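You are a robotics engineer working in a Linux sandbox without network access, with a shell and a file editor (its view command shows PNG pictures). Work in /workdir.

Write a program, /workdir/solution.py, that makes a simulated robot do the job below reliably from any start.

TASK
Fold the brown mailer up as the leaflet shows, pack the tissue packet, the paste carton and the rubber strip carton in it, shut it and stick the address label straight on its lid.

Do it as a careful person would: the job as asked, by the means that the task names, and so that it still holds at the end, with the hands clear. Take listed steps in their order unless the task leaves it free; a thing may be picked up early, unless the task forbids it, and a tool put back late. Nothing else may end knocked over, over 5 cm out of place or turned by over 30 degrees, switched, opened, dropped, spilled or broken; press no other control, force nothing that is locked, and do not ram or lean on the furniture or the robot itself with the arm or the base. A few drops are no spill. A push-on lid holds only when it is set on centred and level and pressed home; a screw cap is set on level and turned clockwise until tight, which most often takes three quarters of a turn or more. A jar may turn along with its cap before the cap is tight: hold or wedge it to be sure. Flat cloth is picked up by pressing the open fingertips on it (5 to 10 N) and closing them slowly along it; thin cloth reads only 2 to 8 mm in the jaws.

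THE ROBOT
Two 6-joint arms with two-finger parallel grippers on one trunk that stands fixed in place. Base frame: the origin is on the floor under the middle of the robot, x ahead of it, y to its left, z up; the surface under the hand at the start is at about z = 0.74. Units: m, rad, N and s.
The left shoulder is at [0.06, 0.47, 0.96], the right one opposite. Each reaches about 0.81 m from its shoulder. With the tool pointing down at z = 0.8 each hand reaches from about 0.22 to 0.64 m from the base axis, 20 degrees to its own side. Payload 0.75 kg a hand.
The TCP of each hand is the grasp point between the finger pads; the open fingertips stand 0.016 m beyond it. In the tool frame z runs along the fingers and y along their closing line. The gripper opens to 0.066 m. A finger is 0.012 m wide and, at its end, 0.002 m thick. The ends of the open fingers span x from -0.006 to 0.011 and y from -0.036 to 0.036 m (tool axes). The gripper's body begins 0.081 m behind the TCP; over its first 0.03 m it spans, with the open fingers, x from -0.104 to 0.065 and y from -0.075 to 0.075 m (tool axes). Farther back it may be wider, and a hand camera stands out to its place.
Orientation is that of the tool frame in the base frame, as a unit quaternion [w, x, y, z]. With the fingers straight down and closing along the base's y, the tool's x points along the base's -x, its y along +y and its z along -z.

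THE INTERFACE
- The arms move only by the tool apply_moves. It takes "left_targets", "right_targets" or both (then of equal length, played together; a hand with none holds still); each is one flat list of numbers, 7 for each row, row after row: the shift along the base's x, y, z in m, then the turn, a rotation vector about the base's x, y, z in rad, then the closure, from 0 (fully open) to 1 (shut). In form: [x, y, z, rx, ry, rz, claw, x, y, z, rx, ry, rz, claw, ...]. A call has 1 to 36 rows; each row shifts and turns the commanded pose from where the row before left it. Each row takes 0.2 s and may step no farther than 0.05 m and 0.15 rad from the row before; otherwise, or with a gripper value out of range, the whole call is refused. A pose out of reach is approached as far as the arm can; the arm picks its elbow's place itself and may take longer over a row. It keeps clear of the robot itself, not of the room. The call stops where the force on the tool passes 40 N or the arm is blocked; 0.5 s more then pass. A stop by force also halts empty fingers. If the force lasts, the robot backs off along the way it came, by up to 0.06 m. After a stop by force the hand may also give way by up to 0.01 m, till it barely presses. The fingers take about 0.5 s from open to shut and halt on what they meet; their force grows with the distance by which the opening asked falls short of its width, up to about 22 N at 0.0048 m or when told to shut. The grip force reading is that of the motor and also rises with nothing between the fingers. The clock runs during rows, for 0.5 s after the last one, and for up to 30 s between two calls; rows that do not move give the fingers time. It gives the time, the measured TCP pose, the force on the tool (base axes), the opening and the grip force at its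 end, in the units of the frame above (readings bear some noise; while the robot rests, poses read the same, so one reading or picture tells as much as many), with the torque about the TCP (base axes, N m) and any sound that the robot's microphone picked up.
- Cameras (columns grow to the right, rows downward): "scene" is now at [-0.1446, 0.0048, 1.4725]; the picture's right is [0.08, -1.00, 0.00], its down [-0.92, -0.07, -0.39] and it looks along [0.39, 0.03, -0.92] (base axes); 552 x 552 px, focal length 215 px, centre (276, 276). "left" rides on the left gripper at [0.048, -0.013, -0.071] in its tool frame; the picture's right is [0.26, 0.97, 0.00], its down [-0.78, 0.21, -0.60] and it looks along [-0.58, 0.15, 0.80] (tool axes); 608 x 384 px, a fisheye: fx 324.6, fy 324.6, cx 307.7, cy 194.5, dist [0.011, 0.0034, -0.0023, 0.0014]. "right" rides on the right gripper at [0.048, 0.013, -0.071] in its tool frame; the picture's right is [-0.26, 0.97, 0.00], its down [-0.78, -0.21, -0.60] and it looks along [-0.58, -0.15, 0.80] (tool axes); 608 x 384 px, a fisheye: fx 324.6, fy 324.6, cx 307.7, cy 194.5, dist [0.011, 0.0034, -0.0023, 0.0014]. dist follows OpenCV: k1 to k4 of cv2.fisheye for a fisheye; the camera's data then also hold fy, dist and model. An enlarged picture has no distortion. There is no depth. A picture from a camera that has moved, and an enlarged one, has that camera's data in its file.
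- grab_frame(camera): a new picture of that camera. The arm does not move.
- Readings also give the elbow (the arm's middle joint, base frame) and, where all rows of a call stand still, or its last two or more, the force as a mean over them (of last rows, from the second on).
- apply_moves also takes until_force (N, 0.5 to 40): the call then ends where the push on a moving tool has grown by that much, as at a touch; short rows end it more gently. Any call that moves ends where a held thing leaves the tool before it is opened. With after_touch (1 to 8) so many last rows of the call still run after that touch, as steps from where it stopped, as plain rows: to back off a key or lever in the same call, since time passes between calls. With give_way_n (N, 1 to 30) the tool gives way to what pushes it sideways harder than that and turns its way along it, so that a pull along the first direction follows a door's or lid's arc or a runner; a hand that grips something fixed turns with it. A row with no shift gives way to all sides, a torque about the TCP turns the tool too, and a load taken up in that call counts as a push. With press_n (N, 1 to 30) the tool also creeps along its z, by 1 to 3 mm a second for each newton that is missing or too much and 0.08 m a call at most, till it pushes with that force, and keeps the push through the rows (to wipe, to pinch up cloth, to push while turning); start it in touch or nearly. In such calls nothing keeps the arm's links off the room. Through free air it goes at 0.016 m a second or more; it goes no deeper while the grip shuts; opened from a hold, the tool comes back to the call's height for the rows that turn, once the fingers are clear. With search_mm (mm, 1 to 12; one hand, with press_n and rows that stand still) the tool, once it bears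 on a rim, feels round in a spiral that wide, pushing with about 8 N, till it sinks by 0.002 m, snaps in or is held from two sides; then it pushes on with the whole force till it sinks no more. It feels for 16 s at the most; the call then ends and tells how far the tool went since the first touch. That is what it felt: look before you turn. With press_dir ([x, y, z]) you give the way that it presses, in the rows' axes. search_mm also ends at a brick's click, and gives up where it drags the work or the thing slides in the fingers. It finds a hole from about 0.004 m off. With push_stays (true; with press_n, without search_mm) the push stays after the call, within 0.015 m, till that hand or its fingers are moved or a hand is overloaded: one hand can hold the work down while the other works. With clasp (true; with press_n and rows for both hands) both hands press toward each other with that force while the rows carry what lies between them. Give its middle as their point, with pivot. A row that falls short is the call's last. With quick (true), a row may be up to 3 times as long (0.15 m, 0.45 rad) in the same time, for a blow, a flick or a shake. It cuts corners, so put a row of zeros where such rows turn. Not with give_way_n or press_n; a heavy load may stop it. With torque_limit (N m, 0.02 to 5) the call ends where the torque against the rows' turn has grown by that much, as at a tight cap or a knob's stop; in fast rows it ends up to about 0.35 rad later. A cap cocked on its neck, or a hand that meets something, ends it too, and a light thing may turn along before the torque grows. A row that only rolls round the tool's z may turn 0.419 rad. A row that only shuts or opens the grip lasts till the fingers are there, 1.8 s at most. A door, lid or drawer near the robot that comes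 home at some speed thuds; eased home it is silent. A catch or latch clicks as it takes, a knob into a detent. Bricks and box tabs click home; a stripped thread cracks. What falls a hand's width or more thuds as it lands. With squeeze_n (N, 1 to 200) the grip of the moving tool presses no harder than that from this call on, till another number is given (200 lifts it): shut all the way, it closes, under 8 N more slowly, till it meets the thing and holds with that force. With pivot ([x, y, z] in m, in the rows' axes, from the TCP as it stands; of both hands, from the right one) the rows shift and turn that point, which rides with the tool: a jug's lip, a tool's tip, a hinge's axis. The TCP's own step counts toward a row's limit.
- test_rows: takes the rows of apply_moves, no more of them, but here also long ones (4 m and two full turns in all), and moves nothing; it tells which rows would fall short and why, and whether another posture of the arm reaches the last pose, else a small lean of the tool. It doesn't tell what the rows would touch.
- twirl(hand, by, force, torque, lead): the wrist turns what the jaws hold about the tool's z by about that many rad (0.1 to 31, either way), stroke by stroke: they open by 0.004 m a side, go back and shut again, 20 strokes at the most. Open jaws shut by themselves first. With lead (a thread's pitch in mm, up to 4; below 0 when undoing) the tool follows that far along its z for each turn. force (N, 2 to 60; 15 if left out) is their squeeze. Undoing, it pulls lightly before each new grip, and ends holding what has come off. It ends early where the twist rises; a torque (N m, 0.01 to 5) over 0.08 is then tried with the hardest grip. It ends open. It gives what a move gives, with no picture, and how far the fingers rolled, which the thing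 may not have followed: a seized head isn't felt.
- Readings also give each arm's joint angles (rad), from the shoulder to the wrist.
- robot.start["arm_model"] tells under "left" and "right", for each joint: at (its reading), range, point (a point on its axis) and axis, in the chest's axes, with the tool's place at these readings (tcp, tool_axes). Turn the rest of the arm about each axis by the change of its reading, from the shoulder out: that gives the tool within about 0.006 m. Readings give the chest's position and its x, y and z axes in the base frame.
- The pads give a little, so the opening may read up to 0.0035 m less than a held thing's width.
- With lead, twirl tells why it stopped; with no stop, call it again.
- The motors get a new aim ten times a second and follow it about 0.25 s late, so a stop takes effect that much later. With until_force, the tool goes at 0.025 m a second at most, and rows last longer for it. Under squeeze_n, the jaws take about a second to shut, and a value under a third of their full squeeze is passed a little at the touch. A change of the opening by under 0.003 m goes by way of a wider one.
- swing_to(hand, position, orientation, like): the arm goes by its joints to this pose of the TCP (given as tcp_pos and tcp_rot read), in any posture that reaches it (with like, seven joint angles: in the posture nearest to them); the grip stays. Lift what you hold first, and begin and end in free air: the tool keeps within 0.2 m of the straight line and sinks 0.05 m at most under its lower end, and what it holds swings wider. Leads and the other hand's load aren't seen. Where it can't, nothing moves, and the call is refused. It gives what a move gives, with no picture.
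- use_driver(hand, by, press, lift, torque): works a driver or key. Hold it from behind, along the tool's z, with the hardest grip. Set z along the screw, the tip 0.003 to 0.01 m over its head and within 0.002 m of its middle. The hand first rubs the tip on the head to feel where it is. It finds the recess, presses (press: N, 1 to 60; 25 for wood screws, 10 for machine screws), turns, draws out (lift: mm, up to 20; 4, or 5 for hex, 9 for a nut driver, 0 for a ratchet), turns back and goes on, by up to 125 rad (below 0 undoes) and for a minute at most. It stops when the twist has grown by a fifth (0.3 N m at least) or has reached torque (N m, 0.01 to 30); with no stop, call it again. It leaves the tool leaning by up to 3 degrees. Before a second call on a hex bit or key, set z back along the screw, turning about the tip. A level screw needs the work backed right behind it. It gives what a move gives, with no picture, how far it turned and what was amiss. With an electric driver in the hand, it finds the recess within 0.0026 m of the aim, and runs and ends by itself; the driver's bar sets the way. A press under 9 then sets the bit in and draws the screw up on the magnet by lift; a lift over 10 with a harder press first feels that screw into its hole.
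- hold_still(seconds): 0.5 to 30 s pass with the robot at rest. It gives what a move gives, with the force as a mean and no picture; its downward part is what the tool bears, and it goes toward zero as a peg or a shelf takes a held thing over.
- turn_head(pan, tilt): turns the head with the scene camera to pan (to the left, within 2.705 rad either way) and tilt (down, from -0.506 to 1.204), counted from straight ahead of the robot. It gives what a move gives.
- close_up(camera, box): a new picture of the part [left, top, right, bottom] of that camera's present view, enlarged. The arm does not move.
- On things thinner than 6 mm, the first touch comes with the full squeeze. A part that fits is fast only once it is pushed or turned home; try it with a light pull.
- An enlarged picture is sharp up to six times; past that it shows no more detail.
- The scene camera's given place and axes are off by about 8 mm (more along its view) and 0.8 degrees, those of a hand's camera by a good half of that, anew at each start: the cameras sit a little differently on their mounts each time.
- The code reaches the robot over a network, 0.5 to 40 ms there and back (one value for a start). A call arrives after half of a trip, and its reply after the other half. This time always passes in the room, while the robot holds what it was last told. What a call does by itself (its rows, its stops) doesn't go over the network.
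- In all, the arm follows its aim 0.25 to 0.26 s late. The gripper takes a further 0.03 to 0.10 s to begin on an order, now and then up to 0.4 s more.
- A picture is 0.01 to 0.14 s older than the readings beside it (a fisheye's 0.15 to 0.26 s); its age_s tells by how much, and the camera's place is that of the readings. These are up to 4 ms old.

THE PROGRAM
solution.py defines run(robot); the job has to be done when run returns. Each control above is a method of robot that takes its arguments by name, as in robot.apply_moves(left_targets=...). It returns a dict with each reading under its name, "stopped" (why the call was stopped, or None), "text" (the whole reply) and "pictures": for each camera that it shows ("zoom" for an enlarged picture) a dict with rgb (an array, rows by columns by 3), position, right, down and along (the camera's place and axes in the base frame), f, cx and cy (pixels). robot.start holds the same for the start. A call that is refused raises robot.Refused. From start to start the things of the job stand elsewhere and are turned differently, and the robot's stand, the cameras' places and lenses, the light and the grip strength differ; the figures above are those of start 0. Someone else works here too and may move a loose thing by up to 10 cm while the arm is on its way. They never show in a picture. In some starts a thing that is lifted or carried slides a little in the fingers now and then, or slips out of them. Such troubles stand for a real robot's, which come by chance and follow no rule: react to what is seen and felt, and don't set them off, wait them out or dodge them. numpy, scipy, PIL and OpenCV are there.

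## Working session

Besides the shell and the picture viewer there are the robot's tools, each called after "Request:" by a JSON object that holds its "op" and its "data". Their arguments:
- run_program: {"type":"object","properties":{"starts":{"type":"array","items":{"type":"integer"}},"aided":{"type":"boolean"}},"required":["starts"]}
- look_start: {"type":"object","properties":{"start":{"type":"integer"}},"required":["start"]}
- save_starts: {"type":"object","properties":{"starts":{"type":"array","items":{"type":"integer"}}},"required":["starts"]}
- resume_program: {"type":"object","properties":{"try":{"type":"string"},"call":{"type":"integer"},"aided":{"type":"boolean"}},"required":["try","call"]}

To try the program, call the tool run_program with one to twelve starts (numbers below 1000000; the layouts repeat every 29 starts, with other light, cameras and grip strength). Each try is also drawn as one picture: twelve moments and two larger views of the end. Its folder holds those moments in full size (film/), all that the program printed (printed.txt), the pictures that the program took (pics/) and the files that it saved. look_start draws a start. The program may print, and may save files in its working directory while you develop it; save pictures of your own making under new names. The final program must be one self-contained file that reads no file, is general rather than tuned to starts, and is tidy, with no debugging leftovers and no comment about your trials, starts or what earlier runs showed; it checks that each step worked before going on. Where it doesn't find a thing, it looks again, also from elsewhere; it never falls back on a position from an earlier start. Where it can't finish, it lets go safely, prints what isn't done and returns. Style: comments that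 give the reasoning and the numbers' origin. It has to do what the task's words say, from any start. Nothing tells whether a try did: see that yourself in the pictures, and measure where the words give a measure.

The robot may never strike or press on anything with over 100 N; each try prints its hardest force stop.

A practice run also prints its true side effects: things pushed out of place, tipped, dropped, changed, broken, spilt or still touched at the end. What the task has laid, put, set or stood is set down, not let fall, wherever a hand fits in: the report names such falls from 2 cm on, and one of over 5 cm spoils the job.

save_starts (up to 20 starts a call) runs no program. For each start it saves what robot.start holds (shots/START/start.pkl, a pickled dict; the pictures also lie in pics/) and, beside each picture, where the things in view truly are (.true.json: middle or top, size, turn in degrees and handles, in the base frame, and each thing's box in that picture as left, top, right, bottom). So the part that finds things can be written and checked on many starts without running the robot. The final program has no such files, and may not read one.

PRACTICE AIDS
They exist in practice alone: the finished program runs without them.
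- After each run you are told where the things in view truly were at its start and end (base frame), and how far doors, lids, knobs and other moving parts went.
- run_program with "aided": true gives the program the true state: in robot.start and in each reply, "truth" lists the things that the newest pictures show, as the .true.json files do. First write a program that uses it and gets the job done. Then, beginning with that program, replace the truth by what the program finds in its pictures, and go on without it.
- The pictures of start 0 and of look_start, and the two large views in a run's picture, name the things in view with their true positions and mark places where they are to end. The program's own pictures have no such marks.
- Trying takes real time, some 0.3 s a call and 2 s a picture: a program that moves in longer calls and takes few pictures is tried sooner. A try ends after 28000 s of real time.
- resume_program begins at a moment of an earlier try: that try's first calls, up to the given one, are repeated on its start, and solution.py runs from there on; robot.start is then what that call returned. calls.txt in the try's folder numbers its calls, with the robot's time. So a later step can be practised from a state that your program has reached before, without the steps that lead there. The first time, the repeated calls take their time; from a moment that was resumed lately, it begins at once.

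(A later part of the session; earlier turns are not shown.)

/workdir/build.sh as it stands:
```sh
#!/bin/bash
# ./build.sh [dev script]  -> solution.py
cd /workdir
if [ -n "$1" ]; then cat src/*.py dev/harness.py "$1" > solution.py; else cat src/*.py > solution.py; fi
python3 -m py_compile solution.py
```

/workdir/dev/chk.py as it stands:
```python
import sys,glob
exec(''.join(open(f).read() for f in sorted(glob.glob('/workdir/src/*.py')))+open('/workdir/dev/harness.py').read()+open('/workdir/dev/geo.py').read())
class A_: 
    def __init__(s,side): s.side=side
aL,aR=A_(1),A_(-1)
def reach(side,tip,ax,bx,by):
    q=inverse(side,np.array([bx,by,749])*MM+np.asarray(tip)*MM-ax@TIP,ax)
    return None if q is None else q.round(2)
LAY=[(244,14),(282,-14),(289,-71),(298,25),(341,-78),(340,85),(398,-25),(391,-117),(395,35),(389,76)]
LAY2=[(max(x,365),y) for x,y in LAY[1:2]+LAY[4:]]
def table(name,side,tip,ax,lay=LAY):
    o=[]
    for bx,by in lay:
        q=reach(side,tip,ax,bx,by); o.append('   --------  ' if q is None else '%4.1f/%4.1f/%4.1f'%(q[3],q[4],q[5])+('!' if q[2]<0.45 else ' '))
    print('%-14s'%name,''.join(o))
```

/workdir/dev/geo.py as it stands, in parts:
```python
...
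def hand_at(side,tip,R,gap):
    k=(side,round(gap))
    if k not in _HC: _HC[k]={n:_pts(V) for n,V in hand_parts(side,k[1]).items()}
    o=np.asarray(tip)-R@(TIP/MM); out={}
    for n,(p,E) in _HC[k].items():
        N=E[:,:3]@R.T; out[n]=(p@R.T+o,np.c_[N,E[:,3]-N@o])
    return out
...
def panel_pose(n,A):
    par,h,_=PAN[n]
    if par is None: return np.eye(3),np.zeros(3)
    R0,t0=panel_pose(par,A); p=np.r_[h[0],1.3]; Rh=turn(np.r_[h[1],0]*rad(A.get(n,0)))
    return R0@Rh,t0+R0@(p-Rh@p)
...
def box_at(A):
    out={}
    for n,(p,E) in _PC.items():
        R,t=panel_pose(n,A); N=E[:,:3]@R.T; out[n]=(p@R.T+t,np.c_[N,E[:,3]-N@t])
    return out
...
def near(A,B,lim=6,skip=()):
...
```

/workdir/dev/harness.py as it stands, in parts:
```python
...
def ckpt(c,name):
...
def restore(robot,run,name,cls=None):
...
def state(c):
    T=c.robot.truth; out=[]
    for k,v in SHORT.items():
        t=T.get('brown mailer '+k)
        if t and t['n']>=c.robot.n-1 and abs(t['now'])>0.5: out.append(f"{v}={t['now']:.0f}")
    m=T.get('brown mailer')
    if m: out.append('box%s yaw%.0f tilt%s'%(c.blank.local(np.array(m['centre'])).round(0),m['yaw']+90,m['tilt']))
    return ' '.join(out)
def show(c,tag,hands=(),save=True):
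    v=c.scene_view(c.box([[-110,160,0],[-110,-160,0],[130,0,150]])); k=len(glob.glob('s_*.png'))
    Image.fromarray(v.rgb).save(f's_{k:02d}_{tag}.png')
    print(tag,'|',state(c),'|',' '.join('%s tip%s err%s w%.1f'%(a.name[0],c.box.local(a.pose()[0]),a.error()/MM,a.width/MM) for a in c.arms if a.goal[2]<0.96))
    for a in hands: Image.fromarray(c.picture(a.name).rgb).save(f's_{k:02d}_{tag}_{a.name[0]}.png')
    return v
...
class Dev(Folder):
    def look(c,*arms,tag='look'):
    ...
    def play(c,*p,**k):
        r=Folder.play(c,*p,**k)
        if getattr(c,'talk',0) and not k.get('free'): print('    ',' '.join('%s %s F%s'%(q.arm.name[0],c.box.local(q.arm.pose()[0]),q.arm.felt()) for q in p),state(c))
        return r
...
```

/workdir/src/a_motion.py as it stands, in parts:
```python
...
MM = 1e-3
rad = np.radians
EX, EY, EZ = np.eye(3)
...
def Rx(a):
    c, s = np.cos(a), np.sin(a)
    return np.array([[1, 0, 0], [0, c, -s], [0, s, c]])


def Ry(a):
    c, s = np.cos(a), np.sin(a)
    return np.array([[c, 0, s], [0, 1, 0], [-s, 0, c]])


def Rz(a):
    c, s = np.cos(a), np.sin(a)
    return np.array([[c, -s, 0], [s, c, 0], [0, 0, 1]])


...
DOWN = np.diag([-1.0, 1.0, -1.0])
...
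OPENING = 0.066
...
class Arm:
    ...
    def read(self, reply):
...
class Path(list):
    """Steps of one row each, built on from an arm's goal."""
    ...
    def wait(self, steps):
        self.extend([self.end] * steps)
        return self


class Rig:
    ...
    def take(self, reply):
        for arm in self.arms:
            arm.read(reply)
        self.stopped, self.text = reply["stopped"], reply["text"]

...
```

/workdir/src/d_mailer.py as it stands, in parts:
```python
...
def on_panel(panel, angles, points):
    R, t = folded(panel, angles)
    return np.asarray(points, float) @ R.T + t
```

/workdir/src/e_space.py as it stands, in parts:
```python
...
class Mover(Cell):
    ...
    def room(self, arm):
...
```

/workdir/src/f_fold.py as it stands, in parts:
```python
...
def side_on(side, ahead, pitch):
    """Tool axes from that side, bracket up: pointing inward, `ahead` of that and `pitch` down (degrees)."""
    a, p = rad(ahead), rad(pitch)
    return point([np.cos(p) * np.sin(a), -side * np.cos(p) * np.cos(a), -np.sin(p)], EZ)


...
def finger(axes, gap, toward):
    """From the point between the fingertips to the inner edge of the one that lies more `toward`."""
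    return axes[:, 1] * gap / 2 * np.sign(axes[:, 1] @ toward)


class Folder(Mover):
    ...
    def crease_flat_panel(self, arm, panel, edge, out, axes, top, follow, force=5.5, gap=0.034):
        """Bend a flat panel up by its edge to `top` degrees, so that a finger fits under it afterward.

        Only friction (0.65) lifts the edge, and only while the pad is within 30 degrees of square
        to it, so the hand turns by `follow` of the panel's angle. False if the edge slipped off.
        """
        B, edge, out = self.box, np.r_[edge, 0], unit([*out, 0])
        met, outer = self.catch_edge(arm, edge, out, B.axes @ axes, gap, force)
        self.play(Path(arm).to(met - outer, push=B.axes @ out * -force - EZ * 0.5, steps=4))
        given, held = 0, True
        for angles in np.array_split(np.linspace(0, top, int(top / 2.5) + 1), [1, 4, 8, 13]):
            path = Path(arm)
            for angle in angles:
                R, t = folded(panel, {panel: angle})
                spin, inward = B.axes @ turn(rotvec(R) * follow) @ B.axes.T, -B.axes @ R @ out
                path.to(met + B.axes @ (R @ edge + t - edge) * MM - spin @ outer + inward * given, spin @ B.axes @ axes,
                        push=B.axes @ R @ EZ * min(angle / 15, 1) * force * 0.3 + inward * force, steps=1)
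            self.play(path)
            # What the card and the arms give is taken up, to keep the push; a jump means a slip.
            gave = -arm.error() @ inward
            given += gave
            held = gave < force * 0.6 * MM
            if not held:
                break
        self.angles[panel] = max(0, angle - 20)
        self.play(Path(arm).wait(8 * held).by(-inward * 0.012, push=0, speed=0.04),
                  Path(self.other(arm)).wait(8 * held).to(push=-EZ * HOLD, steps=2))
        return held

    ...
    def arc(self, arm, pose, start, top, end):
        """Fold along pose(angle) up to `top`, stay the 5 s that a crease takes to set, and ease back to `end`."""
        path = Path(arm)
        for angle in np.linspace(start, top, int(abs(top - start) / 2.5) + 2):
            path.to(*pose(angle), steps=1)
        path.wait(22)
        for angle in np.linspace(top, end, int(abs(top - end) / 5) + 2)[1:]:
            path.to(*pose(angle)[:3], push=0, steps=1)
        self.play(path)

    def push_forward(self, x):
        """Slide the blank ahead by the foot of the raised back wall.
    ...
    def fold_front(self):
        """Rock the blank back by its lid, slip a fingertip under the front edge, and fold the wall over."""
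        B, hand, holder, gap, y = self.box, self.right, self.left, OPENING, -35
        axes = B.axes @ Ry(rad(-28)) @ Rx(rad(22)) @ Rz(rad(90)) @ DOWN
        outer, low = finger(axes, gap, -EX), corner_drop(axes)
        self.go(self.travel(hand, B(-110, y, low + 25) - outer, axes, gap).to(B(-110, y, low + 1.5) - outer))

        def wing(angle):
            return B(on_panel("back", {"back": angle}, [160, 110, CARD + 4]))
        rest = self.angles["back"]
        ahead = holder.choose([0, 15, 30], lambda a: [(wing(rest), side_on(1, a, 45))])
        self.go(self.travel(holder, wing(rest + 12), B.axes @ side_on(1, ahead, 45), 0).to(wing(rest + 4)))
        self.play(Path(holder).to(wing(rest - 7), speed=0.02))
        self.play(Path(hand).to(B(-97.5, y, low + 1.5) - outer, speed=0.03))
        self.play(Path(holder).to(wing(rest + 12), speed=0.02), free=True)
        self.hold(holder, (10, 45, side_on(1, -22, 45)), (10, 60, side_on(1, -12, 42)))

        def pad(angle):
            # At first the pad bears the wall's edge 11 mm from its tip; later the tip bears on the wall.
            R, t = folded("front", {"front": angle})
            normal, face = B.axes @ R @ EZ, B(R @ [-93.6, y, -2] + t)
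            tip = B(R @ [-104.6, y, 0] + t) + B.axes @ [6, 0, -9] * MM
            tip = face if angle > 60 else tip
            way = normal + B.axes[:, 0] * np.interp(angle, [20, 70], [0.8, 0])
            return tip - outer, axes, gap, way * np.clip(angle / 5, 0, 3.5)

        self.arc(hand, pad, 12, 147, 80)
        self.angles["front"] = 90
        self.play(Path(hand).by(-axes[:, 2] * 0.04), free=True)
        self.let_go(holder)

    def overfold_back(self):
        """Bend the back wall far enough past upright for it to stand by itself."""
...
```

```bash
cd /workdir; cat > /tmp/p2.py <<'E'
exec(open('/workdir/dev/chk.py').read())
def pad(f,lean,sl,y):
    ax=Ry(rad(-lean))@Rx(rad(sl))@Rz(rad(90))@DOWN
    tip=on_panel('front',{'front':f},[-93.6,y,-2]) if f>60 else on_panel('front',{'front':f},[-104.6,y,0])+[6,0,-7]
    return tip-finger(ax,66,-EX),ax
LAY3=[(385,y) for y in(-117,-70,0,85)]+[(411,-25),(404,-117),(402,76)]
for Hp,sl,y in((((10,40,5),side_on(1,-20,40)),5,-55),(((10,45,5),side_on(1,-15,38)),8,-50)):
    H=hand_at(1,*Hp,0); print(near(H,box_at({'B':38}),10)); table('H',1,*Hp,LAY3)
    for f in(10,60,100,147):
        t,ax=pad(f,25,sl,y); W=hand_at(-1,t,ax,66); print('  ',f,near(W,H,25),'|',near(W,box_at({'B':38,'F':f}),5),'|',near(H,box_at({'B':38,'F':f}),5),near(W,room(385),8)); table('W',-1,t,ax,LAY3)
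E
python3 /tmp/p2.py
```

```text
f+/floor:-1 f-/floor:-1 rail/lw:2 rail/Lid:4 plate/lw:6
H              -1.1/ 0.9/ 1.8 -1.1/ 0.9/ 1.9 -1.2/ 0.9/ 2.1 -1.2/ 1.0/ 2.3 -1.1/ 1.0/ 2.0 -1.0/ 1.0/ 1.7 -1.1/ 1.0/ 2.3 
   10  | f+/F:-2 | f+/floor:-1 f-/floor:-1 rail/lw:2 rail/Lid:4 f+/mat:2
W              -0.9/ 0.4/ 0.3 -0.8/ 0.5/ 0.2 -0.7/ 0.6/ 0.1 -0.5/ 0.8/-0.0 -0.7/ 0.6/ 0.0 -0.9/ 0.4/ 0.2 -0.5/ 0.8/-0.1 
   60  | f+/F:-2 | f+/floor:-1 f-/floor:-1 rail/lw:2 rail/Lid:4 
W              -0.7/ 0.5/-0.0 -0.6/ 0.6/-0.0 -0.6/ 0.7/-0.1 -0.5/ 0.9/-0.1 -0.6/ 0.7/-0.1 -0.7/ 0.5/-0.1 -0.5/ 0.9/-0.2 
   100  | f+/F:2 | f+/floor:-1 f-/floor:-1 rail/lw:2 rail/Lid:4 
W              -0.6/ 0.5/-0.2 -0.6/ 0.6/-0.1 -0.5/ 0.7/-0.2 -0.5/ 0.9/-0.2 -0.5/ 0.7/-0.2 -0.6/ 0.5/-0.2 -0.4/ 0.9/-0.3 
   147 d405/d405:18 | f+/F:2 | f+/floor:-1 f-/floor:-1 f-/F:1 rail/lw:2 f-/lfe:4 rail/Lid:4 
W              -0.6/ 0.5/-0.2 -0.6/ 0.5/-0.2 -0.5/ 0.7/-0.2 -0.4/ 0.9/-0.3 -0.5/ 0.7/-0.3 -0.6/ 0.5/-0.3 -0.4/ 0.9/-0.3 
f+/floor:-1 f-/floor:-1 rail/lw:3
H              -1.2/ 0.8/ 1.8 -1.2/ 0.8/ 2.0 -1.3/ 0.9/ 2.2 -1.3/ 0.9/ 2.4 -1.2/ 0.9/ 2.1 -1.1/ 0.9/ 1.8 -1.2/ 1.0/ 2.3 
   10  | f+/F:-2 | f+/floor:-1 f-/floor:-1 rail/lw:3 f+/mat:1
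W              -1.0/ 0.3/ 0.4 -0.8/ 0.4/ 0.2 -0.7/ 0.6/ 0.1 -0.5/ 0.8/-0.0 -0.7/ 0.5/ 0.1 -1.0/ 0.3/ 0.3 -0.5/ 0.7/-0.1 
   60  | f+/F:-2 | f+/floor:-1 f-/floor:-1 rail/lw:3 
W              -0.7/ 0.4/-0.0 -0.6/ 0.5/-0.0 -0.6/ 0.6/-0.1 -0.5/ 0.8/-0.1 -0.6/ 0.6/-0.1 -0.7/ 0.4/-0.1 -0.5/ 0.8/-0.2 
   100  | f+/F:1 | f+/floor:-1 f-/floor:-1 rail/lw:3 
W              -0.6/ 0.4/-0.2 -0.6/ 0.5/-0.2 -0.5/ 0.7/-0.2 -0.4/ 0.9/-0.2 -0.5/ 0.6/-0.3 -0.6/ 0.4/-0.3 -0.4/ 0.8/-0.3 
   147  | f+/F:1 | f-/F:-2 f+/floor:-1 f-/floor:-1 f-/lfe:0 rail/lw:3 
W              -0.6/ 0.4/-0.2 -0.6/ 0.5/-0.2 -0.5/ 0.6/-0.2 -0.4/ 0.8/-0.3 -0.5/ 0.6/-0.3 -0.6/ 0.4/-0.3 -0.4/ 0.8/-0.3 
```

```bash
cd /workdir; python3 - <<'E'
s=open('src/f_fold.py').read()
s=s.replace("self.right, self.left, OPENING, -35\n        axes = B.axes @ Ry(rad(-28)) @ Rx(rad(22))","self.right, self.left, OPENING, -45\n        axes = B.axes @ Ry(rad(-24)) @ Rx(rad(3))")
s=s.replace("(10, 45, side_on(1, -22, 45)), (10, 60, side_on(1, -12, 42))","(12, 55, side_on(1, -14, 40))")
s=s.replace("B.axes @ [6, 0, -9] * MM","B.axes @ [5, 0, -9] * MM").replace("self.arc(hand, pad, 12, 147, 80)","self.arc(hand, pad, 12, 146, 80)")
open('src/f_fold.py','w').write(s)
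E
cat > dev/e6.py <<'E'
def run(robot):
    c=restore(robot,'041','pushed',Dev); L,R=c.left,c.right
    c.look(); c.push_forward(0.386); c.look(); ckpt(c,'pushed')
    c.talk=1
    c.fold_front(); c.look(tag='front'); show(c,'front'); ckpt(c,'front')
E
./build.sh dev/e6.py
```

```text
(no output)
```

Request:
{"op": "resume_program", "data": {"try": "041_start13", "call": 72, "aided": true}}

```text
start 13: the program ran to its end; ended at 235 s after 36 calls; force stops 0; side effects: none; picture: runs/045_start13/film.png
truly, at the start (base frame, m): brown mailer middle [0.341, -0.026, 0.75], turned -90.0 degrees; tissue packet middle [0.413, 0.273, 0.757], turned 120.0 degrees; brown mailer inside top [0.345, -0.026, 0.752], turned -90.0 degrees; paste carton middle [0.302, 0.379, 0.758], turned -155.0 degrees; rubber strip carton middle [0.531, 0.151, 0.757], turned -98.0 degrees; address label middle [0.411, -0.346, 0.824], turned -90.0 degrees; brown mailer right outer wall middle [0.34, -0.148, 0.75], turned to 0.0 degrees (shut 90.0, open 0.0); brown mailer right back ear middle [0.415, -0.137, 0.75], turned to 0.0 degrees (shut 90.0, open 0.0); brown mailer right wall top middle [0.339, -0.181, 0.75], turned to -0.0 degrees (shut 90.0, open 0.0); brown mailer right front ear middle [0.265, -0.136, 0.75], turned to -0.0 degrees (shut 90.0, open 0.0); brown mailer back wall middle [0.417, -0.026, 0.75], turned to -0.0 degrees (shut 90.0, open 0.0); brown mailer front wall middle [0.264, -0.025, 0.75], turned to 0.0 degrees (shut 90.0, open 0.0); packing board middle [0.413, -0.026, 0.744], turned -90.0 degrees; brown mailer right inner wall middle [0.339, -0.212, 0.75], turned to -0.0 degrees (shut 90.0, open 0.0); brown mailer left inner wall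 middle [0.342, 0.16, 0.75], turned to -0.0 degrees (shut 90.0, open 0.0); brown mailer left wall top middle [0.342, 0.129, 0.75], turned to -0.0 degrees (shut 90.0, open 0.0)
truly, at the end (base frame, m): brown mailer middle [0.391, -0.028, 0.75], turned -86.0 degrees; tissue packet middle [0.413, 0.273, 0.757], turned 120.0 degrees; brown mailer inside top [0.395, -0.028, 0.752], turned -86.0 degrees; paste carton middle [0.302, 0.379, 0.758], turned -155.0 degrees; rubber strip carton middle [0.531, 0.151, 0.757], turned -98.0 degrees; address label middle [0.411, -0.346, 0.824], turned -90.0 degrees; label feeder middle [0.471, -0.347, 0.786], turned -90.0 degrees; bare wing panel middle [0.389, -0.645, 0.753], turned 90.0 degrees; brown mailer right inner wall middle [0.403, -0.214, 0.751], turned to -0.0 degrees (shut 90.0, open 0.0); brown mailer right wall top middle [0.401, -0.183, 0.751], turned to -0.0 degrees (shut 90.0, open 0.0); brown mailer right front ear middle [0.323, -0.143, 0.751], turned to 0.0 degrees (shut 90.0, open 0.0); brown mailer right outer wall middle [0.399, -0.151, 0.751], turned to 0.0 degrees (shut 90.0, open 0.0); brown mailer left inner wall middle [0.379, 0.158, 0.751], turned to -0.0 degrees (shut 90.0, open 0.0); bare tail panel middle [0.39, -0.72, 0.753], turned -90.0 degrees; brown mailer left wall top middle [0.381, 0.126, 0.751], turned to -0.0 degrees (shut 90.0, open 0.0); brown mailer right back ear middle [0.467, -0.134, 0.767], turned to 0.2 degrees (shut 90.0, open 0.0)
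truly, parts that move: brown mailer right outer wall turns from 90 (shut) to 0 (open) degrees: 0 at the start, 0 to 0 on the way, 0 at the end; brown mailer right back ear turns from 90 (shut) to 0 (open) degrees: 0 at the start, 0 to 0.2 on the way, 0.2 at the end; brown mailer right wall top turns from 90 (shut) to 0 (open) degrees: -0 at the start, -0 to -0 on the way, -0 at the end; brown mailer right front ear turns from 90 (shut) to 0 (open) degrees: -0 at the start, -0 to -0 on the way, 0 at the end; brown mailer back wall turns from 90 (shut) to 0 (open) degrees: -0 at the start, -0 to 38.4 on the way, 37.8 at the end; brown mailer front wall turns from 90 (shut) to 0 (open) degrees: 0 at the start, 0 to 1.1 on the way, 0.6 at the end; brown mailer right inner wall turns from 90 (shut) to 0 (open) degrees: -0 at the start, -0 to -0 on the way, -0 at the end; brown mailer left inner wall turns from 90 (shut) to 0 (open) degrees: -0 at the start, -0 to -0 on the way, -0 at the end
look box[28.  6.  1.] yaw1 tilt0
     r [17.2 -0.4  3.7] F[-0.  -0.3 -2. ] B=38 box[28.  6.  1.] yaw1 tilt0
     r [37.7 -2.4  3.8] F[ 2.3  0.8 -2.2] B=38 rw=18 box[39.  5.  1.] yaw1 tilt0
look box[39.  5.  1.] yaw1 tilt0
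CKPT pushed call 84 t=167.6
     l [135.2 109.5  71.2] F[-0.9  1.5  0.7] B=38 box[39.  5.  3.] yaw1 tilt2
     r [-67.2 -42.1  14.3] F[-1.4 -2.3  1.2] B=38 box[43.  5.  4.] yaw2 tilt3
     l [12.2 54.3  6.4] F[ -1.5   2.9 -10.9] F=1 B=38 box[47.  4.  1.] yaw4 tilt0
     r [-27.2 -43.4  58.3] F[-0.7  0.3 -1.3] F=1 B=38 box[47.  4.  1.] yaw4 tilt0
front box[47.  4.  1.] yaw4 tilt0
front | box[47.  4.  1.] yaw4 tilt0 | 
CKPT front call 108 t=235.0
```

```bash
cd /workdir; sed -i 's/if getattr(c,.talk.,0) and not k.get(.free.): print/if getattr(c,"talk",0)>bool(k.get("free")): print/' dev/harness.py
sed -i "s/round(0),m\['yaw'\]+90/round(1),m['yaw']+90/" dev/harness.py
sed -i 's/wing(rest - 7)/wing(rest - 11)/' src/f_fold.py
cat > dev/e6.py <<'E'
def run(robot):
    c=restore(robot,'045','pushed',Dev); L,R=c.left,c.right
    c.talk=2
    c.fold_front(); c.look(tag='front'); show(c,'front'); ckpt(c,'front')
E
./build.sh dev/e6.py
```

```text
(no output)
```

Request:
{"op": "resume_program", "data": {"try": "045_start13", "call": 84, "aided": true}}

```text
start 13: the program ran to its end; ended at 234 s after 23 calls; force stops 0; side effects: none; picture: runs/046_start13/film.png
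truly, at the start (base frame, m): brown mailer middle [0.341, -0.026, 0.75], turned -90.0 degrees; tissue packet middle [0.413, 0.273, 0.757], turned 120.0 degrees; brown mailer inside top [0.345, -0.026, 0.752], turned -90.0 degrees; paste carton middle [0.302, 0.379, 0.758], turned -155.0 degrees; rubber strip carton middle [0.531, 0.151, 0.757], turned -98.0 degrees; address label middle [0.411, -0.346, 0.824], turned -90.0 degrees; brown mailer right outer wall middle [0.34, -0.148, 0.75], turned to 0.0 degrees (shut 90.0, open 0.0); brown mailer right back ear middle [0.415, -0.137, 0.75], turned to 0.0 degrees (shut 90.0, open 0.0); brown mailer right wall top middle [0.339, -0.181, 0.75], turned to -0.0 degrees (shut 90.0, open 0.0); brown mailer right front ear middle [0.265, -0.136, 0.75], turned to -0.0 degrees (shut 90.0, open 0.0); brown mailer back wall middle [0.417, -0.026, 0.75], turned to -0.0 degrees (shut 90.0, open 0.0); brown mailer front wall middle [0.264, -0.025, 0.75], turned to 0.0 degrees (shut 90.0, open 0.0); packing board middle [0.413, -0.026, 0.744], turned -90.0 degrees; brown mailer right inner wall middle [0.339, -0.212, 0.75], turned to -0.0 degrees (shut 90.0, open 0.0); brown mailer left inner wall middle [0.342, 0.16, 0.75], turned to -0.0 degrees (shut 90.0, open 0.0); brown mailer left wall top middle [0.342, 0.129, 0.75], turned to -0.0 degrees (shut 90.0, open 0.0)
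truly, at the end (base frame, m): brown mailer middle [0.388, -0.028, 0.75], turned -87.0 degrees; tissue packet middle [0.413, 0.273, 0.757], turned 120.0 degrees; brown mailer inside top [0.392, -0.028, 0.752], turned -87.0 degrees; paste carton middle [0.302, 0.379, 0.758], turned -155.0 degrees; rubber strip carton middle [0.531, 0.151, 0.757], turned -98.0 degrees; address label middle [0.411, -0.346, 0.824], turned -90.0 degrees; label feeder middle [0.471, -0.347, 0.786], turned -90.0 degrees; bare wing panel middle [0.389, -0.645, 0.753], turned 90.0 degrees; brown mailer right inner wall middle [0.399, -0.214, 0.751], turned to -0.0 degrees (shut 90.0, open 0.0); brown mailer right front ear middle [0.342, -0.142, 0.778], turned to -0.9 degrees (shut 90.0, open 0.0); brown mailer right wall top middle [0.397, -0.183, 0.751], turned to -0.0 degrees (shut 90.0, open 0.0); brown mailer left inner wall middle [0.377, 0.158, 0.751], turned to -0.0 degrees (shut 90.0, open 0.0); brown mailer right outer wall middle [0.395, -0.151, 0.75], turned to 0.0 degrees (shut 90.0, open 0.0); bare tail panel middle [0.39, -0.72, 0.753], turned -90.0 degrees; brown mailer left wall top middle [0.379, 0.126, 0.751], turned to -0.0 degrees (shut 90.0, open 0.0); brown mailer right back ear middle [0.463, -0.135, 0.767], turned to 0.2 degrees (shut 90.0, open 0.0)
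truly, parts that move: brown mailer right outer wall turns from 90 (shut) to 0 (open) degrees: 0 at the start, 0 to 0 on the way, 0 at the end; brown mailer right back ear turns from 90 (shut) to 0 (open) degrees: 0 at the start, 0 to 0.2 on the way, 0.2 at the end; brown mailer right wall top turns from 90 (shut) to 0 (open) degrees: -0 at the start, -0 to -0 on the way, -0 at the end; brown mailer right front ear turns from 90 (shut) to 0 (open) degrees: -0 at the start, -12.2 to -0 on the way, -0.9 at the end; brown mailer back wall turns from 90 (shut) to 0 (open) degrees: -0 at the start, -0 to 38.4 on the way, 37.7 at the end; brown mailer front wall turns from 90 (shut) to 0 (open) degrees: 0 at the start, 0 to 140.7 on the way, 81.4 at the end; brown mailer right inner wall turns from 90 (shut) to 0 (open) degrees: -0 at the start, -0 to -0 on the way, -0 at the end; brown mailer left inner wall turns from 90 (shut) to 0 (open) degrees: -0 at the start, -0 to -0 on the way, -0 at the end
     r [-80.2 -47.1  13.9] F[-0.7  0.3  0.3] B=38 box[38.6  4.8  1. ] yaw1 tilt0
     r [-78.9 -44.   15.9] F[-1.3 -1.5  1.3] B=38 box[38.6  4.8  1. ] yaw1 tilt0
     r [-79.7 -45.8  14.8] F[-1.5 -1.2  1.3] B=38 box[38.6  4.8  1. ] yaw1 tilt0
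     r [-79.3 -43.5  16.8] F[ 0.5  0.1 -0.3] B=38 box[38.6  4.8  1. ] yaw1 tilt0
     r [-79.6 -43.7  16.7] F[ 1.8  1.1 -0.6] B=38 box[38.6  4.8  1. ] yaw1 tilt0
     l [123.3 111.7  85.8] F[-2.3  1.3  1. ] B=38 box[38.6  4.8  1. ] yaw1 tilt0
     l [121.6 109.7  86.2] F[ 1.9 -1.8 -1.3] B=38 box[38.6  4.8  1. ] yaw1 tilt0
     l [139.7 109.6  64. ] F[-0.9  1.3  1.3] B=38 box[39.6  4.9  7. ] yaw1 tilt6
     r [-69.1 -43.9  14.4] F[ 0.9 -0.  -0.4] B=38 box[39.6  4.9  7. ] yaw1 tilt6
     l [109.7 108.   93. ] F[-2.1  2.8  2.3] B=38 box[39.6  4.9  5. ] yaw1 tilt5
     l [11.6 56.2 12.6] F[ 0.4 -0.9 -1.7] B=38 box[39.6  4.9  6. ] yaw1 tilt5
     l [11.8 55.2 11.9] F[-0.1  0.1 -0.1] B=38 box[39.6  4.9  6. ] yaw1 tilt5
     l [12.4 54.2  6.1] F[ -1.3   2.4 -10.6] F=10 B=38 box[40.6  4.9  1. ] yaw2 tilt0
     r [-28.8 -45.9  56.3] F[0.1 0.8 0.2] F=81 B=38 lfe=-1 rfe=-1 box[43.6  3.9  1. ] yaw3 tilt0
     r [-44.9 -47.3  92.9] F[0.1 0.5 0.5] F=81 B=38 lfe=-1 rfe=-1 box[43.6  3.9  1. ] yaw3 tilt0
     l [20.4 83.6 31.7] F[-0.4  0.8 -0.8] F=81 B=38 lfe=-1 rfe=-1 box[43.6  3.9  1. ] yaw3 tilt0
     l [-109.3  465.1  221.7] F[ 1.3 -2.4 -0.1] F=81 B=38 lfe=-1 rfe=-1 rw=18 box[43.6  3.9  1. ] yaw3 tilt0
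     r [-124.6 -394.7  220.9] F[-1.7 -1.9  3.7] F=81 B=38 lfe=-1 rfe=-1 rw=18 box[43.6  3.9  1. ] yaw3 tilt0
front rfe=-1 box[43.6  3.9  1. ] yaw3 tilt0
front | rfe=-1 box[43.6  3.9  1. ] yaw3 tilt0 | 
CKPT front call 107 t=234.4
```

```bash
cd /workdir; python3 - <<'E'
s=open('src/f_fold.py').read()
s=s.replace("(12, 55, side_on(1, -14, 40))","(18, 60, side_on(1, -10, 40))").replace("self.arc(hand, pad, 12, 146, 80)","self.arc(hand, pad, 12, 152, 80)")
s=s.replace("np.clip(angle / 5, 0, 3.5)","np.clip(angle / 5, 0, 3.5 + angle / 100)")
s=s.replace("""        path.wait(22)
        for angle in np.linspace(top, end""","""        self.play(path)
        self.take(self.robot.hold_still(seconds=12))
        path = Path(arm)
        for angle in np.linspace(top, end""")
open('src/f_fold.py','w').write(s)
E
cat > dev/e6.py <<'E'
def run(robot):
    c=restore(robot,'045','pushed',Dev); L,R=c.left,c.right
    c.talk=1
    c.fold_front(); c.look(tag='front'); ckpt(c,'front')
    c.overfold_back(); c.look(tag='back'); show(c,'back'); ckpt(c,'back')
E
./build.sh dev/e6.py
```

```text
(no output)
```

Request:
{"op": "resume_program", "data": {"try": "045_start13", "call": 84, "aided": true}}

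```text
start 13: the program ran to its end; ended at 303 s after 37 calls; force stops 0; side effects: none; picture: runs/047_start13/film.png
truly, at the start (base frame, m): brown mailer middle [0.341, -0.026, 0.75], turned -90.0 degrees; tissue packet middle [0.413, 0.273, 0.757], turned 120.0 degrees; brown mailer inside top [0.345, -0.026, 0.752], turned -90.0 degrees; paste carton middle [0.302, 0.379, 0.758], turned -155.0 degrees; rubber strip carton middle [0.531, 0.151, 0.757], turned -98.0 degrees; address label middle [0.411, -0.346, 0.824], turned -90.0 degrees; brown mailer right outer wall middle [0.34, -0.148, 0.75], turned to 0.0 degrees (shut 90.0, open 0.0); brown mailer right back ear middle [0.415, -0.137, 0.75], turned to 0.0 degrees (shut 90.0, open 0.0); brown mailer right wall top middle [0.339, -0.181, 0.75], turned to -0.0 degrees (shut 90.0, open 0.0); brown mailer right front ear middle [0.265, -0.136, 0.75], turned to -0.0 degrees (shut 90.0, open 0.0); brown mailer back wall middle [0.417, -0.026, 0.75], turned to -0.0 degrees (shut 90.0, open 0.0); brown mailer front wall middle [0.264, -0.025, 0.75], turned to 0.0 degrees (shut 90.0, open 0.0); packing board middle [0.413, -0.026, 0.744], turned -90.0 degrees; brown mailer right inner wall middle [0.339, -0.212, 0.75], turned to -0.0 degrees (shut 90.0, open 0.0); brown mailer left inner wall middle [0.342, 0.16, 0.75], turned to -0.0 degrees (shut 90.0, open 0.0); brown mailer left wall top middle [0.342, 0.129, 0.75], turned to -0.0 degrees (shut 90.0, open 0.0)
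truly, at the end (base frame, m): brown mailer middle [0.382, -0.029, 0.751], turned -89.0 degrees; tissue packet middle [0.413, 0.273, 0.757], turned 120.0 degrees; brown mailer inside top [0.386, -0.029, 0.752], turned -89.0 degrees; paste carton middle [0.302, 0.38, 0.758], turned -155.0 degrees; rubber strip carton middle [0.531, 0.151, 0.757], turned -98.0 degrees; address label middle [0.411, -0.346, 0.824], turned -90.0 degrees; label feeder middle [0.471, -0.347, 0.786], turned -90.0 degrees; bare wing panel middle [0.389, -0.645, 0.753], turned 90.0 degrees; brown mailer right inner wall middle [0.384, -0.215, 0.751], turned to 0.1 degrees (shut 90.0, open 0.0); brown mailer right wall top middle [0.384, -0.184, 0.751], turned to 0.1 degrees (shut 90.0, open 0.0); brown mailer right front ear middle [0.326, -0.14, 0.777], turned to -14.5 degrees (shut 90.0, open 0.0); brown mailer right lid wing middle [0.434, -0.131, 0.854], turned to 8.1 degrees (shut 90.0, open 0.0); brown mailer right outer wall middle [0.383, -0.152, 0.75], turned to 0.0 degrees (shut 90.0, open 0.0); brown mailer left inner wall middle [0.379, 0.157, 0.751], turned to 0.0 degrees (shut 90.0, open 0.0); bare tail panel middle [0.39, -0.72, 0.753], turned -90.0 degrees; brown mailer right back ear middle [0.435, -0.139, 0.778], turned to -1.1 degrees (shut 90.0, open 0.0)
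truly, parts that move: brown mailer right outer wall turns from 90 (shut) to 0 (open) degrees: 0 at the start, 0 to 0 on the way, 0 at the end; brown mailer right back ear turns from 90 (shut) to 0 (open) degrees: 0 at the start, -1.1 to 0.2 on the way, -1.1 at the end; brown mailer right wall top turns from 90 (shut) to 0 (open) degrees: -0 at the start, -0 to 0.1 on the way, 0.1 at the end; brown mailer right front ear turns from 90 (shut) to 0 (open) degrees: -0 at the start, -30.7 to -0 on the way, -14.5 at the end; brown mailer back wall turns from 90 (shut) to 0 (open) degrees: -0 at the start, -0 to 82.9 on the way, 82.9 at the end; brown mailer front wall turns from 90 (shut) to 0 (open) degrees: 0 at the start, 0 to 147.5 on the way, 80.3 at the end; brown mailer right inner wall turns from 90 (shut) to 0 (open) degrees: -0 at the start, -0 to 0.1 on the way, 0.1 at the end; brown mailer left inner wall turns from 90 (shut) to 0 (open) degrees: -0 at the start, -0 to -0 on the way, 0 at the end
     l [141.1 110.5  63.6] F[-0.1 -0.1  0.2] B=38 box[39.6  4.9  7. ] yaw1 tilt7
     r [-68.9 -44.2  14.3] F[ 1.6  0.7 -0.5] B=38 box[39.6  4.9  7. ] yaw1 tilt7
     l [18.6 59.8  6. ] F[-1.8  2.6 -9.2] F=10 B=38 box[39.6  4.9  1. ] yaw1 tilt0
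     r [ 19.7 -46.5  35. ] F[ 5.4  2.2 -4.3] F=146 B=38 lfe=-24 rfe=-24 box[44.6  3.9  1. ] yaw4 tilt0
     r [-29.1 -45.2  54.9] F[ 0.1 -0.1  1.6] F=88 B=38 lfe=-15 rfe=-15 box[44.6  3.9  1. ] yaw4 tilt0
front rfe=-15 box[44.6  3.9  1. ] yaw4 tilt0
CKPT front call 104 t=238.9
     l [  1.7 144.4   5.8] F[  0.4  -2.3 -11.6] F=88 B=38 lfe=-15 lt=1 box[44.6  3.9  1. ] yaw4 tilt0
    route right 4 0.6s
     r [-69.1 -44.9  74. ] F[-5.7 -6.2  0.9] Lid=20 lfe=-15 rfe=-15 lbe=-6 lt=3 rw=1 box[38.6  2.8  2. ] yaw1 tilt0
     r [ 90.9 -43.5 136. ] F[-0.6 -1.6  1.1] B=83 Lid=9 lfe=-14 rfe=-14 lbe=-1 lt=2 rw=8 box[37.6  2.8  1. ] yaw1 tilt0
back rfe=-14 rbe=-1 rw=8 box[37.6  2.8  2. ] yaw1 tilt0
back | rfe=-14 rbe=-1 rw=8 box[37.6  2.8  2. ] yaw1 tilt0 | 
CKPT back call 121 t=303.2
```

```bash
cd /workdir; for d in runs/*; do printf "%s %s %s calls=%s t=%s pics=%s\n" $d $(stat -c %w $d/solution.py | cut -c12-19) $(stat -c %y $d/film.png | cut -c12-19) $(wc -l < $d/calls.txt) "$(tail -1 $d/calls.txt | cut -c1-30)" $(ls $d/pics/*.png 2>/dev/null| wc -l); done | (head -12; echo; tail -9); ls runs/047*; ls -l --time-style=full-iso runs/047*/pics | head -20 | cut -c30-
```

```text
runs/003_start0 19:06:20 00:00:00 calls=9 t=9 1.9 s close_up pics=11
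runs/004_start2 19:08:56 00:00:00 calls=33 t=33 36.7 s grab_frame pics=19
runs/005_start13 19:17:08 00:00:00 calls=172 t=172 234.9 s apply_moves pics=71
runs/005_start21 19:17:08 00:00:00 calls=172 t=172 230.8 s apply_moves pics=71
runs/006_start13 19:22:14 00:00:00 calls=183 t=183 214.6 s apply_moves pics=3
runs/007_start13 19:37:56 00:00:00 calls=81 t=81 140.6 s close_up pics=26
runs/008_start13 19:43:22 00:00:00 calls=70 t=70 123.0 s apply_moves pics=25
runs/009_start13 19:53:40 00:00:00 calls=59 t=59 80.6 s close_up pics=12
runs/010_start13 19:56:19 00:00:00 calls=79 t=79 112.3 s close_up pics=18
runs/011_start13 19:58:18 00:00:00 calls=61 t=61 83.6 s close_up pics=12
runs/012_start13 20:00:31 00:00:00 calls=55 t=55 78.2 s hold_still pics=7
runs/013_start13 20:02:16 00:00:00 calls=60 t=60 87.1 s hold_still pics=6

runs/039_start13 23:37:37 00:00:00 calls=84 t=84 159.7 s apply_moves pics=2
runs/040_start13 23:41:08 00:00:00 calls=112 t=112 223.4 s apply_moves pics=5
runs/041_start13 23:45:03 00:00:00 calls=93 t=93 196.1 s apply_moves pics=3
runs/042_start13 23:49:42 00:00:00 calls=102 t=102 191.6 s apply_moves pics=5
runs/043_start13 23:54:38 00:00:00 calls=125 t=125 292.2 s hold_still pics=5
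runs/044_start13 00:14:29 00:00:00 calls=73 t=73 151.0 s apply_moves pics=0
runs/045_start13 00:17:01 00:00:00 calls=108 t=108 235.0 s hold_still pics=4
runs/046_start13 00:19:01 00:00:00 calls=107 t=107 234.4 s hold_still pics=2
runs/047_start13 00:21:08 00:00:00 calls=121 t=121 303.2 s hold_still pics=3
calls.txt
ck_back.pkl
ck_front.pkl
film
film.png
pics
printed.txt
s_00_back.png
solution.py

96 1970-01-01 00:00:00.000000000 +0000 134_scene.json
06 1970-01-01 00:00:00.000000000 +0000 134_scene.png
96 1970-01-01 00:00:00.000000000 +0000 153_scene.json
26 1970-01-01 00:00:00.000000000 +0000 153_scene.png
97 1970-01-01 00:00:00.000000000 +0000 154_zoom.json
80 1970-01-01 00:00:00.000000000 +0000 154_zoom.png
```

```bash
cd /workdir; cat > /tmp/p2.py <<'E'
exec(open('/workdir/dev/chk.py').read())
LAY3=[(385,y) for y in(-117,-70,0,85)]+[(411,-25),(404,-117),(402,76)]
for Hp in(((-10,105,5),side_on(1,0,38)),((0,115,5),side_on(1,0,40)),((0,125,5),side_on(1,0,42))):
    H=hand_at(1,*Hp,0); table('H',1,*Hp,LAY3)
    for b in(40,90,120,135,147): print('  ',b,near(H,box_at({'B':b,'Lid':18*(b>60),'lbe':-max(0,b-132)*2}),6))
for b in(40,90,120,147):
    A={'B':b,'Lid':18*(b>60),'rw':18}
    R,t=panel_pose('Lid',A); tip=R@[190,-45,-6]+t; ax=side_on(-1,np.interp(b,[90,147],[0,15]),20)
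    W=hand_at(-1,tip,ax,0); print(b,tip,near(W,box_at(A),6),near(W,room(385),8)); table('W',-1,tip,ax,LAY3)
print('front')
def pad(f,y=-45):
    lean=np.interp(f,[60,146],[24,33]); gap=np.interp(f,[90,130],[66,30])
    ax=Ry(rad(-lean))@Rx(rad(3))@Rz(rad(90))@DOWN
    tip=on_panel('front',{'front':f},[-93.6,y,-2]) if f>60 else on_panel('front',{'front':f},[-104.6,y,0])+[5,0,-8]
    return tip-finger(ax,gap,-EX),ax,gap
Hp=((18,65,5),side_on(1,-5,38)); H=hand_at(1,*Hp,0); table('H',1,*Hp,LAY3)
for f in(10,60,100,120,147):
    t,ax,g=pad(f); W=hand_at(-1,t,ax,g); Bx=box_at({'B':90,'Lid':5,'rw':18,'F':f}); print('  ',f,near(W,H,25),'|',near(W,Bx,8),'|',near(H,Bx,8),near(W,room(385),8))
E
python3 /tmp/p2.py
```

```text
H              -1.7/ 0.6/ 2.2 -1.7/ 0.7/ 2.4 -1.7/ 0.7/ 2.5 -1.6/ 0.8/ 2.7 -1.6/ 0.7/ 2.4 -1.6/ 0.6/ 2.2 -1.6/ 0.8/ 2.6 
   40 f+/lo:-1 f-/lo:-1
   90 f+/lo:-1 f-/lo:-1
   120 f+/lo:-1 f-/lo:-1
   135 f+/lo:-1 f-/lo:-1 f-/lw:1
   147 f+/lo:-1 f-/lo:-1 f-/lw:1
H              -1.6/ 0.6/ 2.2 -1.6/ 0.6/ 2.3 -1.6/ 0.7/ 2.5 -1.5/ 0.8/ 2.6 -1.5/ 0.7/ 2.3 -1.5/ 0.6/ 2.1 -1.5/ 0.8/ 2.5 
   40 f+/lo:-1 f-/lo:-1
   90 f+/lo:-1 f-/lo:-1
   120 f+/lo:-1 f-/lo:-1
   135 f+/lo:-1 f-/lo:-1 f+/lbe:4
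   147 f+/lo:-1 f-/lo:-1 f+/lbe:6
H              -1.5/ 0.6/ 2.1 -1.6/ 0.6/ 2.3 -1.6/ 0.7/ 2.4 -1.5/ 0.8/ 2.6 -1.5/ 0.7/ 2.3 -1.4/ 0.6/ 2.0 -1.4/ 0.8/ 2.5 
   40 f+/lo:-1 f-/lo:-1
   90 f+/lo:-1 f-/lo:-1
   120 f+/lo:-1 f-/lo:-1
   135 f+/lo:-1 f-/lo:-1
   147 f+/lo:-1 f-/lo:-1
40 [161.4 -45.   87.3] f+/rw:-8 f-/Tk:-7 f+/Lid:-5 f-/Lid:-1 f+/Tk:1 f-/rw:4 
W               1.4/ 1.2/-2.2  1.5/ 1.1/-2.1  1.5/ 1.0/-2.0  1.4/ 0.9/-1.8  1.4/ 1.1/-2.0  1.4/ 1.2/-2.1  1.4/ 1.0/-1.7 
90 [ 28.4 -45.  141.9] f+/Lid:-6 f+/Tk:-6 f+/rw:0 f-/Lid:5 
W               1.6/ 1.1/-2.4  1.6/ 1.0/-2.4  1.7/ 0.9/-2.3  1.7/ 0.8/-2.2  1.6/ 1.0/-2.3  1.5/ 1.1/-2.4  1.7/ 0.8/-2.1 
120 [-39.4 -45.  113.5] f+/Tk:-6 f+/Lid:-3 f-/Lid:2 f+/rw:3 f-/rw:3 f-/Tk:6 
W               1.9/ 1.1/-2.8  2.1/ 1.0/-2.7  2.2/ 0.9/-2.7  2.3/ 0.7/-2.6  2.1/ 0.9/-2.6  1.9/ 1.1/-2.7  2.2/ 0.7/-2.6 
147 [-80.9 -45.   61.8] f+/Tk:-2 f+/Lid:0 f-/Lid:1 f-/Tk:2 f-/rw:4 
W               2.4/ 1.2/-3.1  2.5/ 1.1/-3.0  2.6/ 1.0/-3.0  2.8/ 0.8/-3.0  2.5/ 1.0/-3.0  2.3/ 1.1/-3.0  2.7/ 0.8/-2.9 
front
H              -1.4/ 0.7/ 1.9 -1.4/ 0.7/ 2.1 -1.5/ 0.8/ 2.3 -1.4/ 0.9/ 2.5 -1.4/ 0.8/ 2.2 -1.3/ 0.7/ 1.9 -1.4/ 0.9/ 2.4 
   10  | f+/F:-1 | f+/lbe:-4 f+/lw:-3 motor/lw:-3 d405/lw:-1 f+/floor:-1 f-/floor:-1 plate/lw:-1 f+/B:2 rail/lw:4 d405/Tk:6 f+/Lid:6 d405/Lid:7 f+/lo:7 f-/lo:7 f+/mat:1
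   60  | f+/F:-1 | f+/lbe:-4 f+/lw:-3 motor/lw:-3 d405/lw:-1 f+/floor:-1 f-/floor:-1 plate/lw:-1 f+/B:2 rail/lw:4 d405/Tk:6 f+/Lid:6 d405/Lid:7 f+/lo:7 f-/lo:7 
   100  | f+/F:2 | f+/lbe:-4 f+/lw:-3 motor/lw:-3 d405/lw:-1 f+/floor:-1 f-/floor:-1 plate/lw:-1 f+/B:2 rail/lw:4 d405/Tk:6 f+/Lid:6 d405/Lid:7 f+/lo:7 f-/lo:7 
   120  | f+/F:2 | f+/lbe:-4 f+/lw:-3 motor/lw:-3 d405/lw:-1 f+/floor:-1 f-/floor:-1 plate/lw:-1 f+/B:2 rail/lw:4 d405/Tk:6 f+/Lid:6 d405/Lid:7 f+/lo:7 f-/lo:7 
   147  | f+/F:2 | f+/lbe:-4 f+/lw:-3 motor/lw:-3 d405/lw:-1 f+/floor:-1 f-/floor:-1 plate/lw:-1 f-/lfe:1 f+/B:2 f-/F:2 rail/lw:4 d405/Tk:6 f+/Lid:6 d405/Lid:7 f+/lo:7 f-/lo:7 
```

```bash
cd /workdir; cat > /tmp/p2.py <<'E'
exec(open('/workdir/dev/chk.py').read())
LAY3=[(385,y) for y in(-117,-70,0,85)]+[(411,-25),(404,-117),(402,76)]
for ah,p,ro in((0,20,0),(0,35,0),(15,35,0),(25,35,0),(15,30,15),(15,30,-15)):
    b=147;A={'B':b,'Lid':18*(b>60),'rw':18,'F':42}
    R,t=panel_pose('Lid',A); tip=R@[190,-30,-6]+t; ax=side_on(-1,ah,p)@Rz(rad(ro))
    W=hand_at(-1,tip,ax,0); print(ah,p,ro,near(W,box_at(A),4),near(W,room(385),8)); table('W',-1,tip,ax,LAY3)
print('front')
def pad(f,y=20):
    lean=np.interp(f,[60,146],[24,33]); gap=np.interp(f,[70,120],[66,10])
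    ax=Ry(rad(-lean))@Rx(rad(3))@Rz(rad(90))@DOWN
    tip=on_panel('front',{'front':f},[-93.6,y,-2]) if f>60 else on_panel('front',{'front':f},[-104.6,y,0])+[5,0,-8]
    return tip-finger(ax,gap,-EX),ax,gap
Hp=((0,144,5),side_on(1,0,42)); H=hand_at(1,*Hp,66); table('H',1,*Hp,LAY3)
for b in(40,90,120,135,147): print('  ',b,near(H,box_at({'B':b,'Lid':18*(b>60),'lbe':-max(0,b-132)*2,'F':42}),8))
for f in(30,60,80,100,120,147):
    t,ax,g=pad(f); W=hand_at(-1,t,ax,g); Bx=box_at({'B':90,'Lid':9,'rw':18,'F':f}); print('  ',f,near(W,H,25),'|',near(W,Bx,8),'|',near(H,Bx,8),near(W,room(385),8)); table('W',-1,t,ax,LAY3)
E
python3 /tmp/p2.py
```

```text
0 20 0 f+/Tk:0 f+/Lid:1 f-/Lid:2 
W               1.9/ 1.1/-2.9  2.1/ 1.1/-2.9  2.2/ 1.0/-2.8  2.2/ 0.8/-2.7  2.1/ 1.0/-2.8  1.9/ 1.1/-2.9  2.2/ 0.8/-2.6 
0 35 0 f+/Lid:2 f-/Lid:2 f+/Tk:4 
W               1.8/ 0.8/-2.7  1.9/ 0.7/-2.6  1.9/ 0.6/-2.5  1.8/ 0.5/-2.2  1.8/ 0.7/-2.5  1.8/ 0.8/-2.6  1.8/ 0.5/-2.2 
15 35 0 f+/Lid:1 f+/Tk:2 f-/Lid:2 
W               2.3/ 0.7/-2.9  2.4/ 0.6/-2.8  2.5/ 0.5/-2.8  2.5/ 0.3/-2.7  2.3/ 0.6/-2.7  2.2/ 0.7/-2.8  2.4/ 0.3/-2.6 
25 35 0 f+/Lid:1 f+/Tk:2 f-/Lid:2 f-/Tk:4 
W               2.7/ 0.7/-3.0  2.8/ 0.6/-3.0  3.0/ 0.5/-3.0 -3.1/ 0.3/ 3.1  2.8/ 0.5/-2.9  2.6/ 0.7/-2.9  3.0/ 0.3/-3.0 
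15 30 15 f+/Lid:2 f+/Tk:2 f-/Lid:2 f-/Tk:4 
W               2.4/ 0.9/-2.7  2.5/ 0.8/-2.6  2.6/ 0.7/-2.6  2.6/ 0.5/-2.5  2.4/ 0.7/-2.6  2.3/ 0.8/-2.6  2.5/ 0.5/-2.5 
15 30 -15 f+/Lid:1 f+/Tk:2 f-/Lid:2 
W               2.4/ 0.9/ 3.1  2.5/ 0.8/ 3.1  2.6/ 0.7/-3.1  2.6/ 0.5/-3.1  2.4/ 0.7/-3.1  2.3/ 0.8/ 3.1  2.6/ 0.5/-3.0 
front
H              -1.5/ 0.6/ 2.2 -1.6/ 0.6/ 2.3 -1.6/ 0.7/ 2.5 -1.4/ 0.8/ 2.6 -1.5/ 0.7/ 2.3 -1.4/ 0.6/ 2.1 -1.4/ 0.8/ 2.5 
   40 f+/lo:-1 f-/lo:-1 f+/lt:1 f-/lt:1 f+/li:3 f-/li:3
   90 f+/lo:-1 f-/lo:-1 f+/lt:1 f-/lt:1 f+/li:3 f-/li:3
   120 f+/lo:-1 f-/lo:-1 f+/lt:1 f-/lt:1 f+/li:3 f-/li:3 f+/lbe:7
   135 f+/lo:-1 f-/lo:-1 f+/lt:1 f-/lt:1 f+/li:3 f-/li:3 f+/lbe:8
   147 f+/lo:-1 f-/lo:-1 f+/lt:1 f-/lt:1 f+/li:3 f-/li:3
   30  | f+/F:-1 | f+/lo:-1 f-/lo:-1 f+/lt:1 f-/lt:1 f+/li:3 f-/li:3 
W              -0.6/ 0.6/ 0.0 -0.6/ 0.7/-0.0 -0.5/ 0.9/-0.1 -0.4/ 1.2/-0.2 -0.5/ 0.8/-0.1 -0.6/ 0.6/-0.0 -0.4/ 1.2/-0.2 
   60  | f+/F:-1 | f+/lo:-1 f-/lo:-1 f+/lt:1 f-/lt:1 f+/li:3 f-/li:3 
W              -0.6/ 0.7/-0.1 -0.5/ 0.8/-0.1 -0.5/ 0.9/-0.2 -0.4/ 1.3/-0.3!-0.5/ 0.9/-0.2 -0.6/ 0.7/-0.1 -0.4/ 1.3/-0.3 
   80  | f+/F:2 | f+/lo:-1 f-/lo:-1 f+/lt:1 f-/lt:1 f+/li:3 f-/li:3 
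W              -0.6/ 0.7/-0.0 -0.6/ 0.8/-0.1 -0.5/ 0.9/-0.1 -0.4/ 1.3/-0.3!-0.5/ 0.9/-0.2 -0.6/ 0.7/-0.1 -0.4/ 1.3/-0.3 
   100  | f+/F:2 | f+/lo:-1 f-/lo:-1 f+/lt:1 f-/lt:1 f+/li:3 f-/li:3 
W              -0.7/ 0.7/ 0.0 -0.6/ 0.8/-0.0 -0.6/ 0.9/-0.1 -0.5/ 1.3/-0.3 -0.6/ 0.9/-0.1 -0.7/ 0.7/-0.0 -0.5/ 1.3/-0.3 
   120  | f-/F:-1 f+/F:2 | f+/lo:-1 f-/lo:-1 f+/lt:1 f-/lt:1 f+/li:3 f-/li:3 f-/lfe:7 
W              -0.8/ 0.6/ 0.1 -0.7/ 0.7/ 0.1 -0.6/ 0.9/-0.1 -0.5/ 1.3/-0.2 -0.6/ 0.8/-0.1 -0.8/ 0.6/ 0.1 -0.5/ 1.2/-0.2 
   147  | f+/F:2 f-/F:2 | f+/lo:-1 f-/lo:-1 f+/lt:1 f-/lt:1 f+/li:3 f-/li:3 f-/lfe:7 
W              -0.9/ 0.6/ 0.2 -0.8/ 0.7/ 0.1 -0.7/ 0.9/-0.0 -0.6/ 1.2/-0.2!-0.7/ 0.8/-0.0 -0.9/ 0.6/ 0.1 -0.6/ 1.2/-0.2 
```

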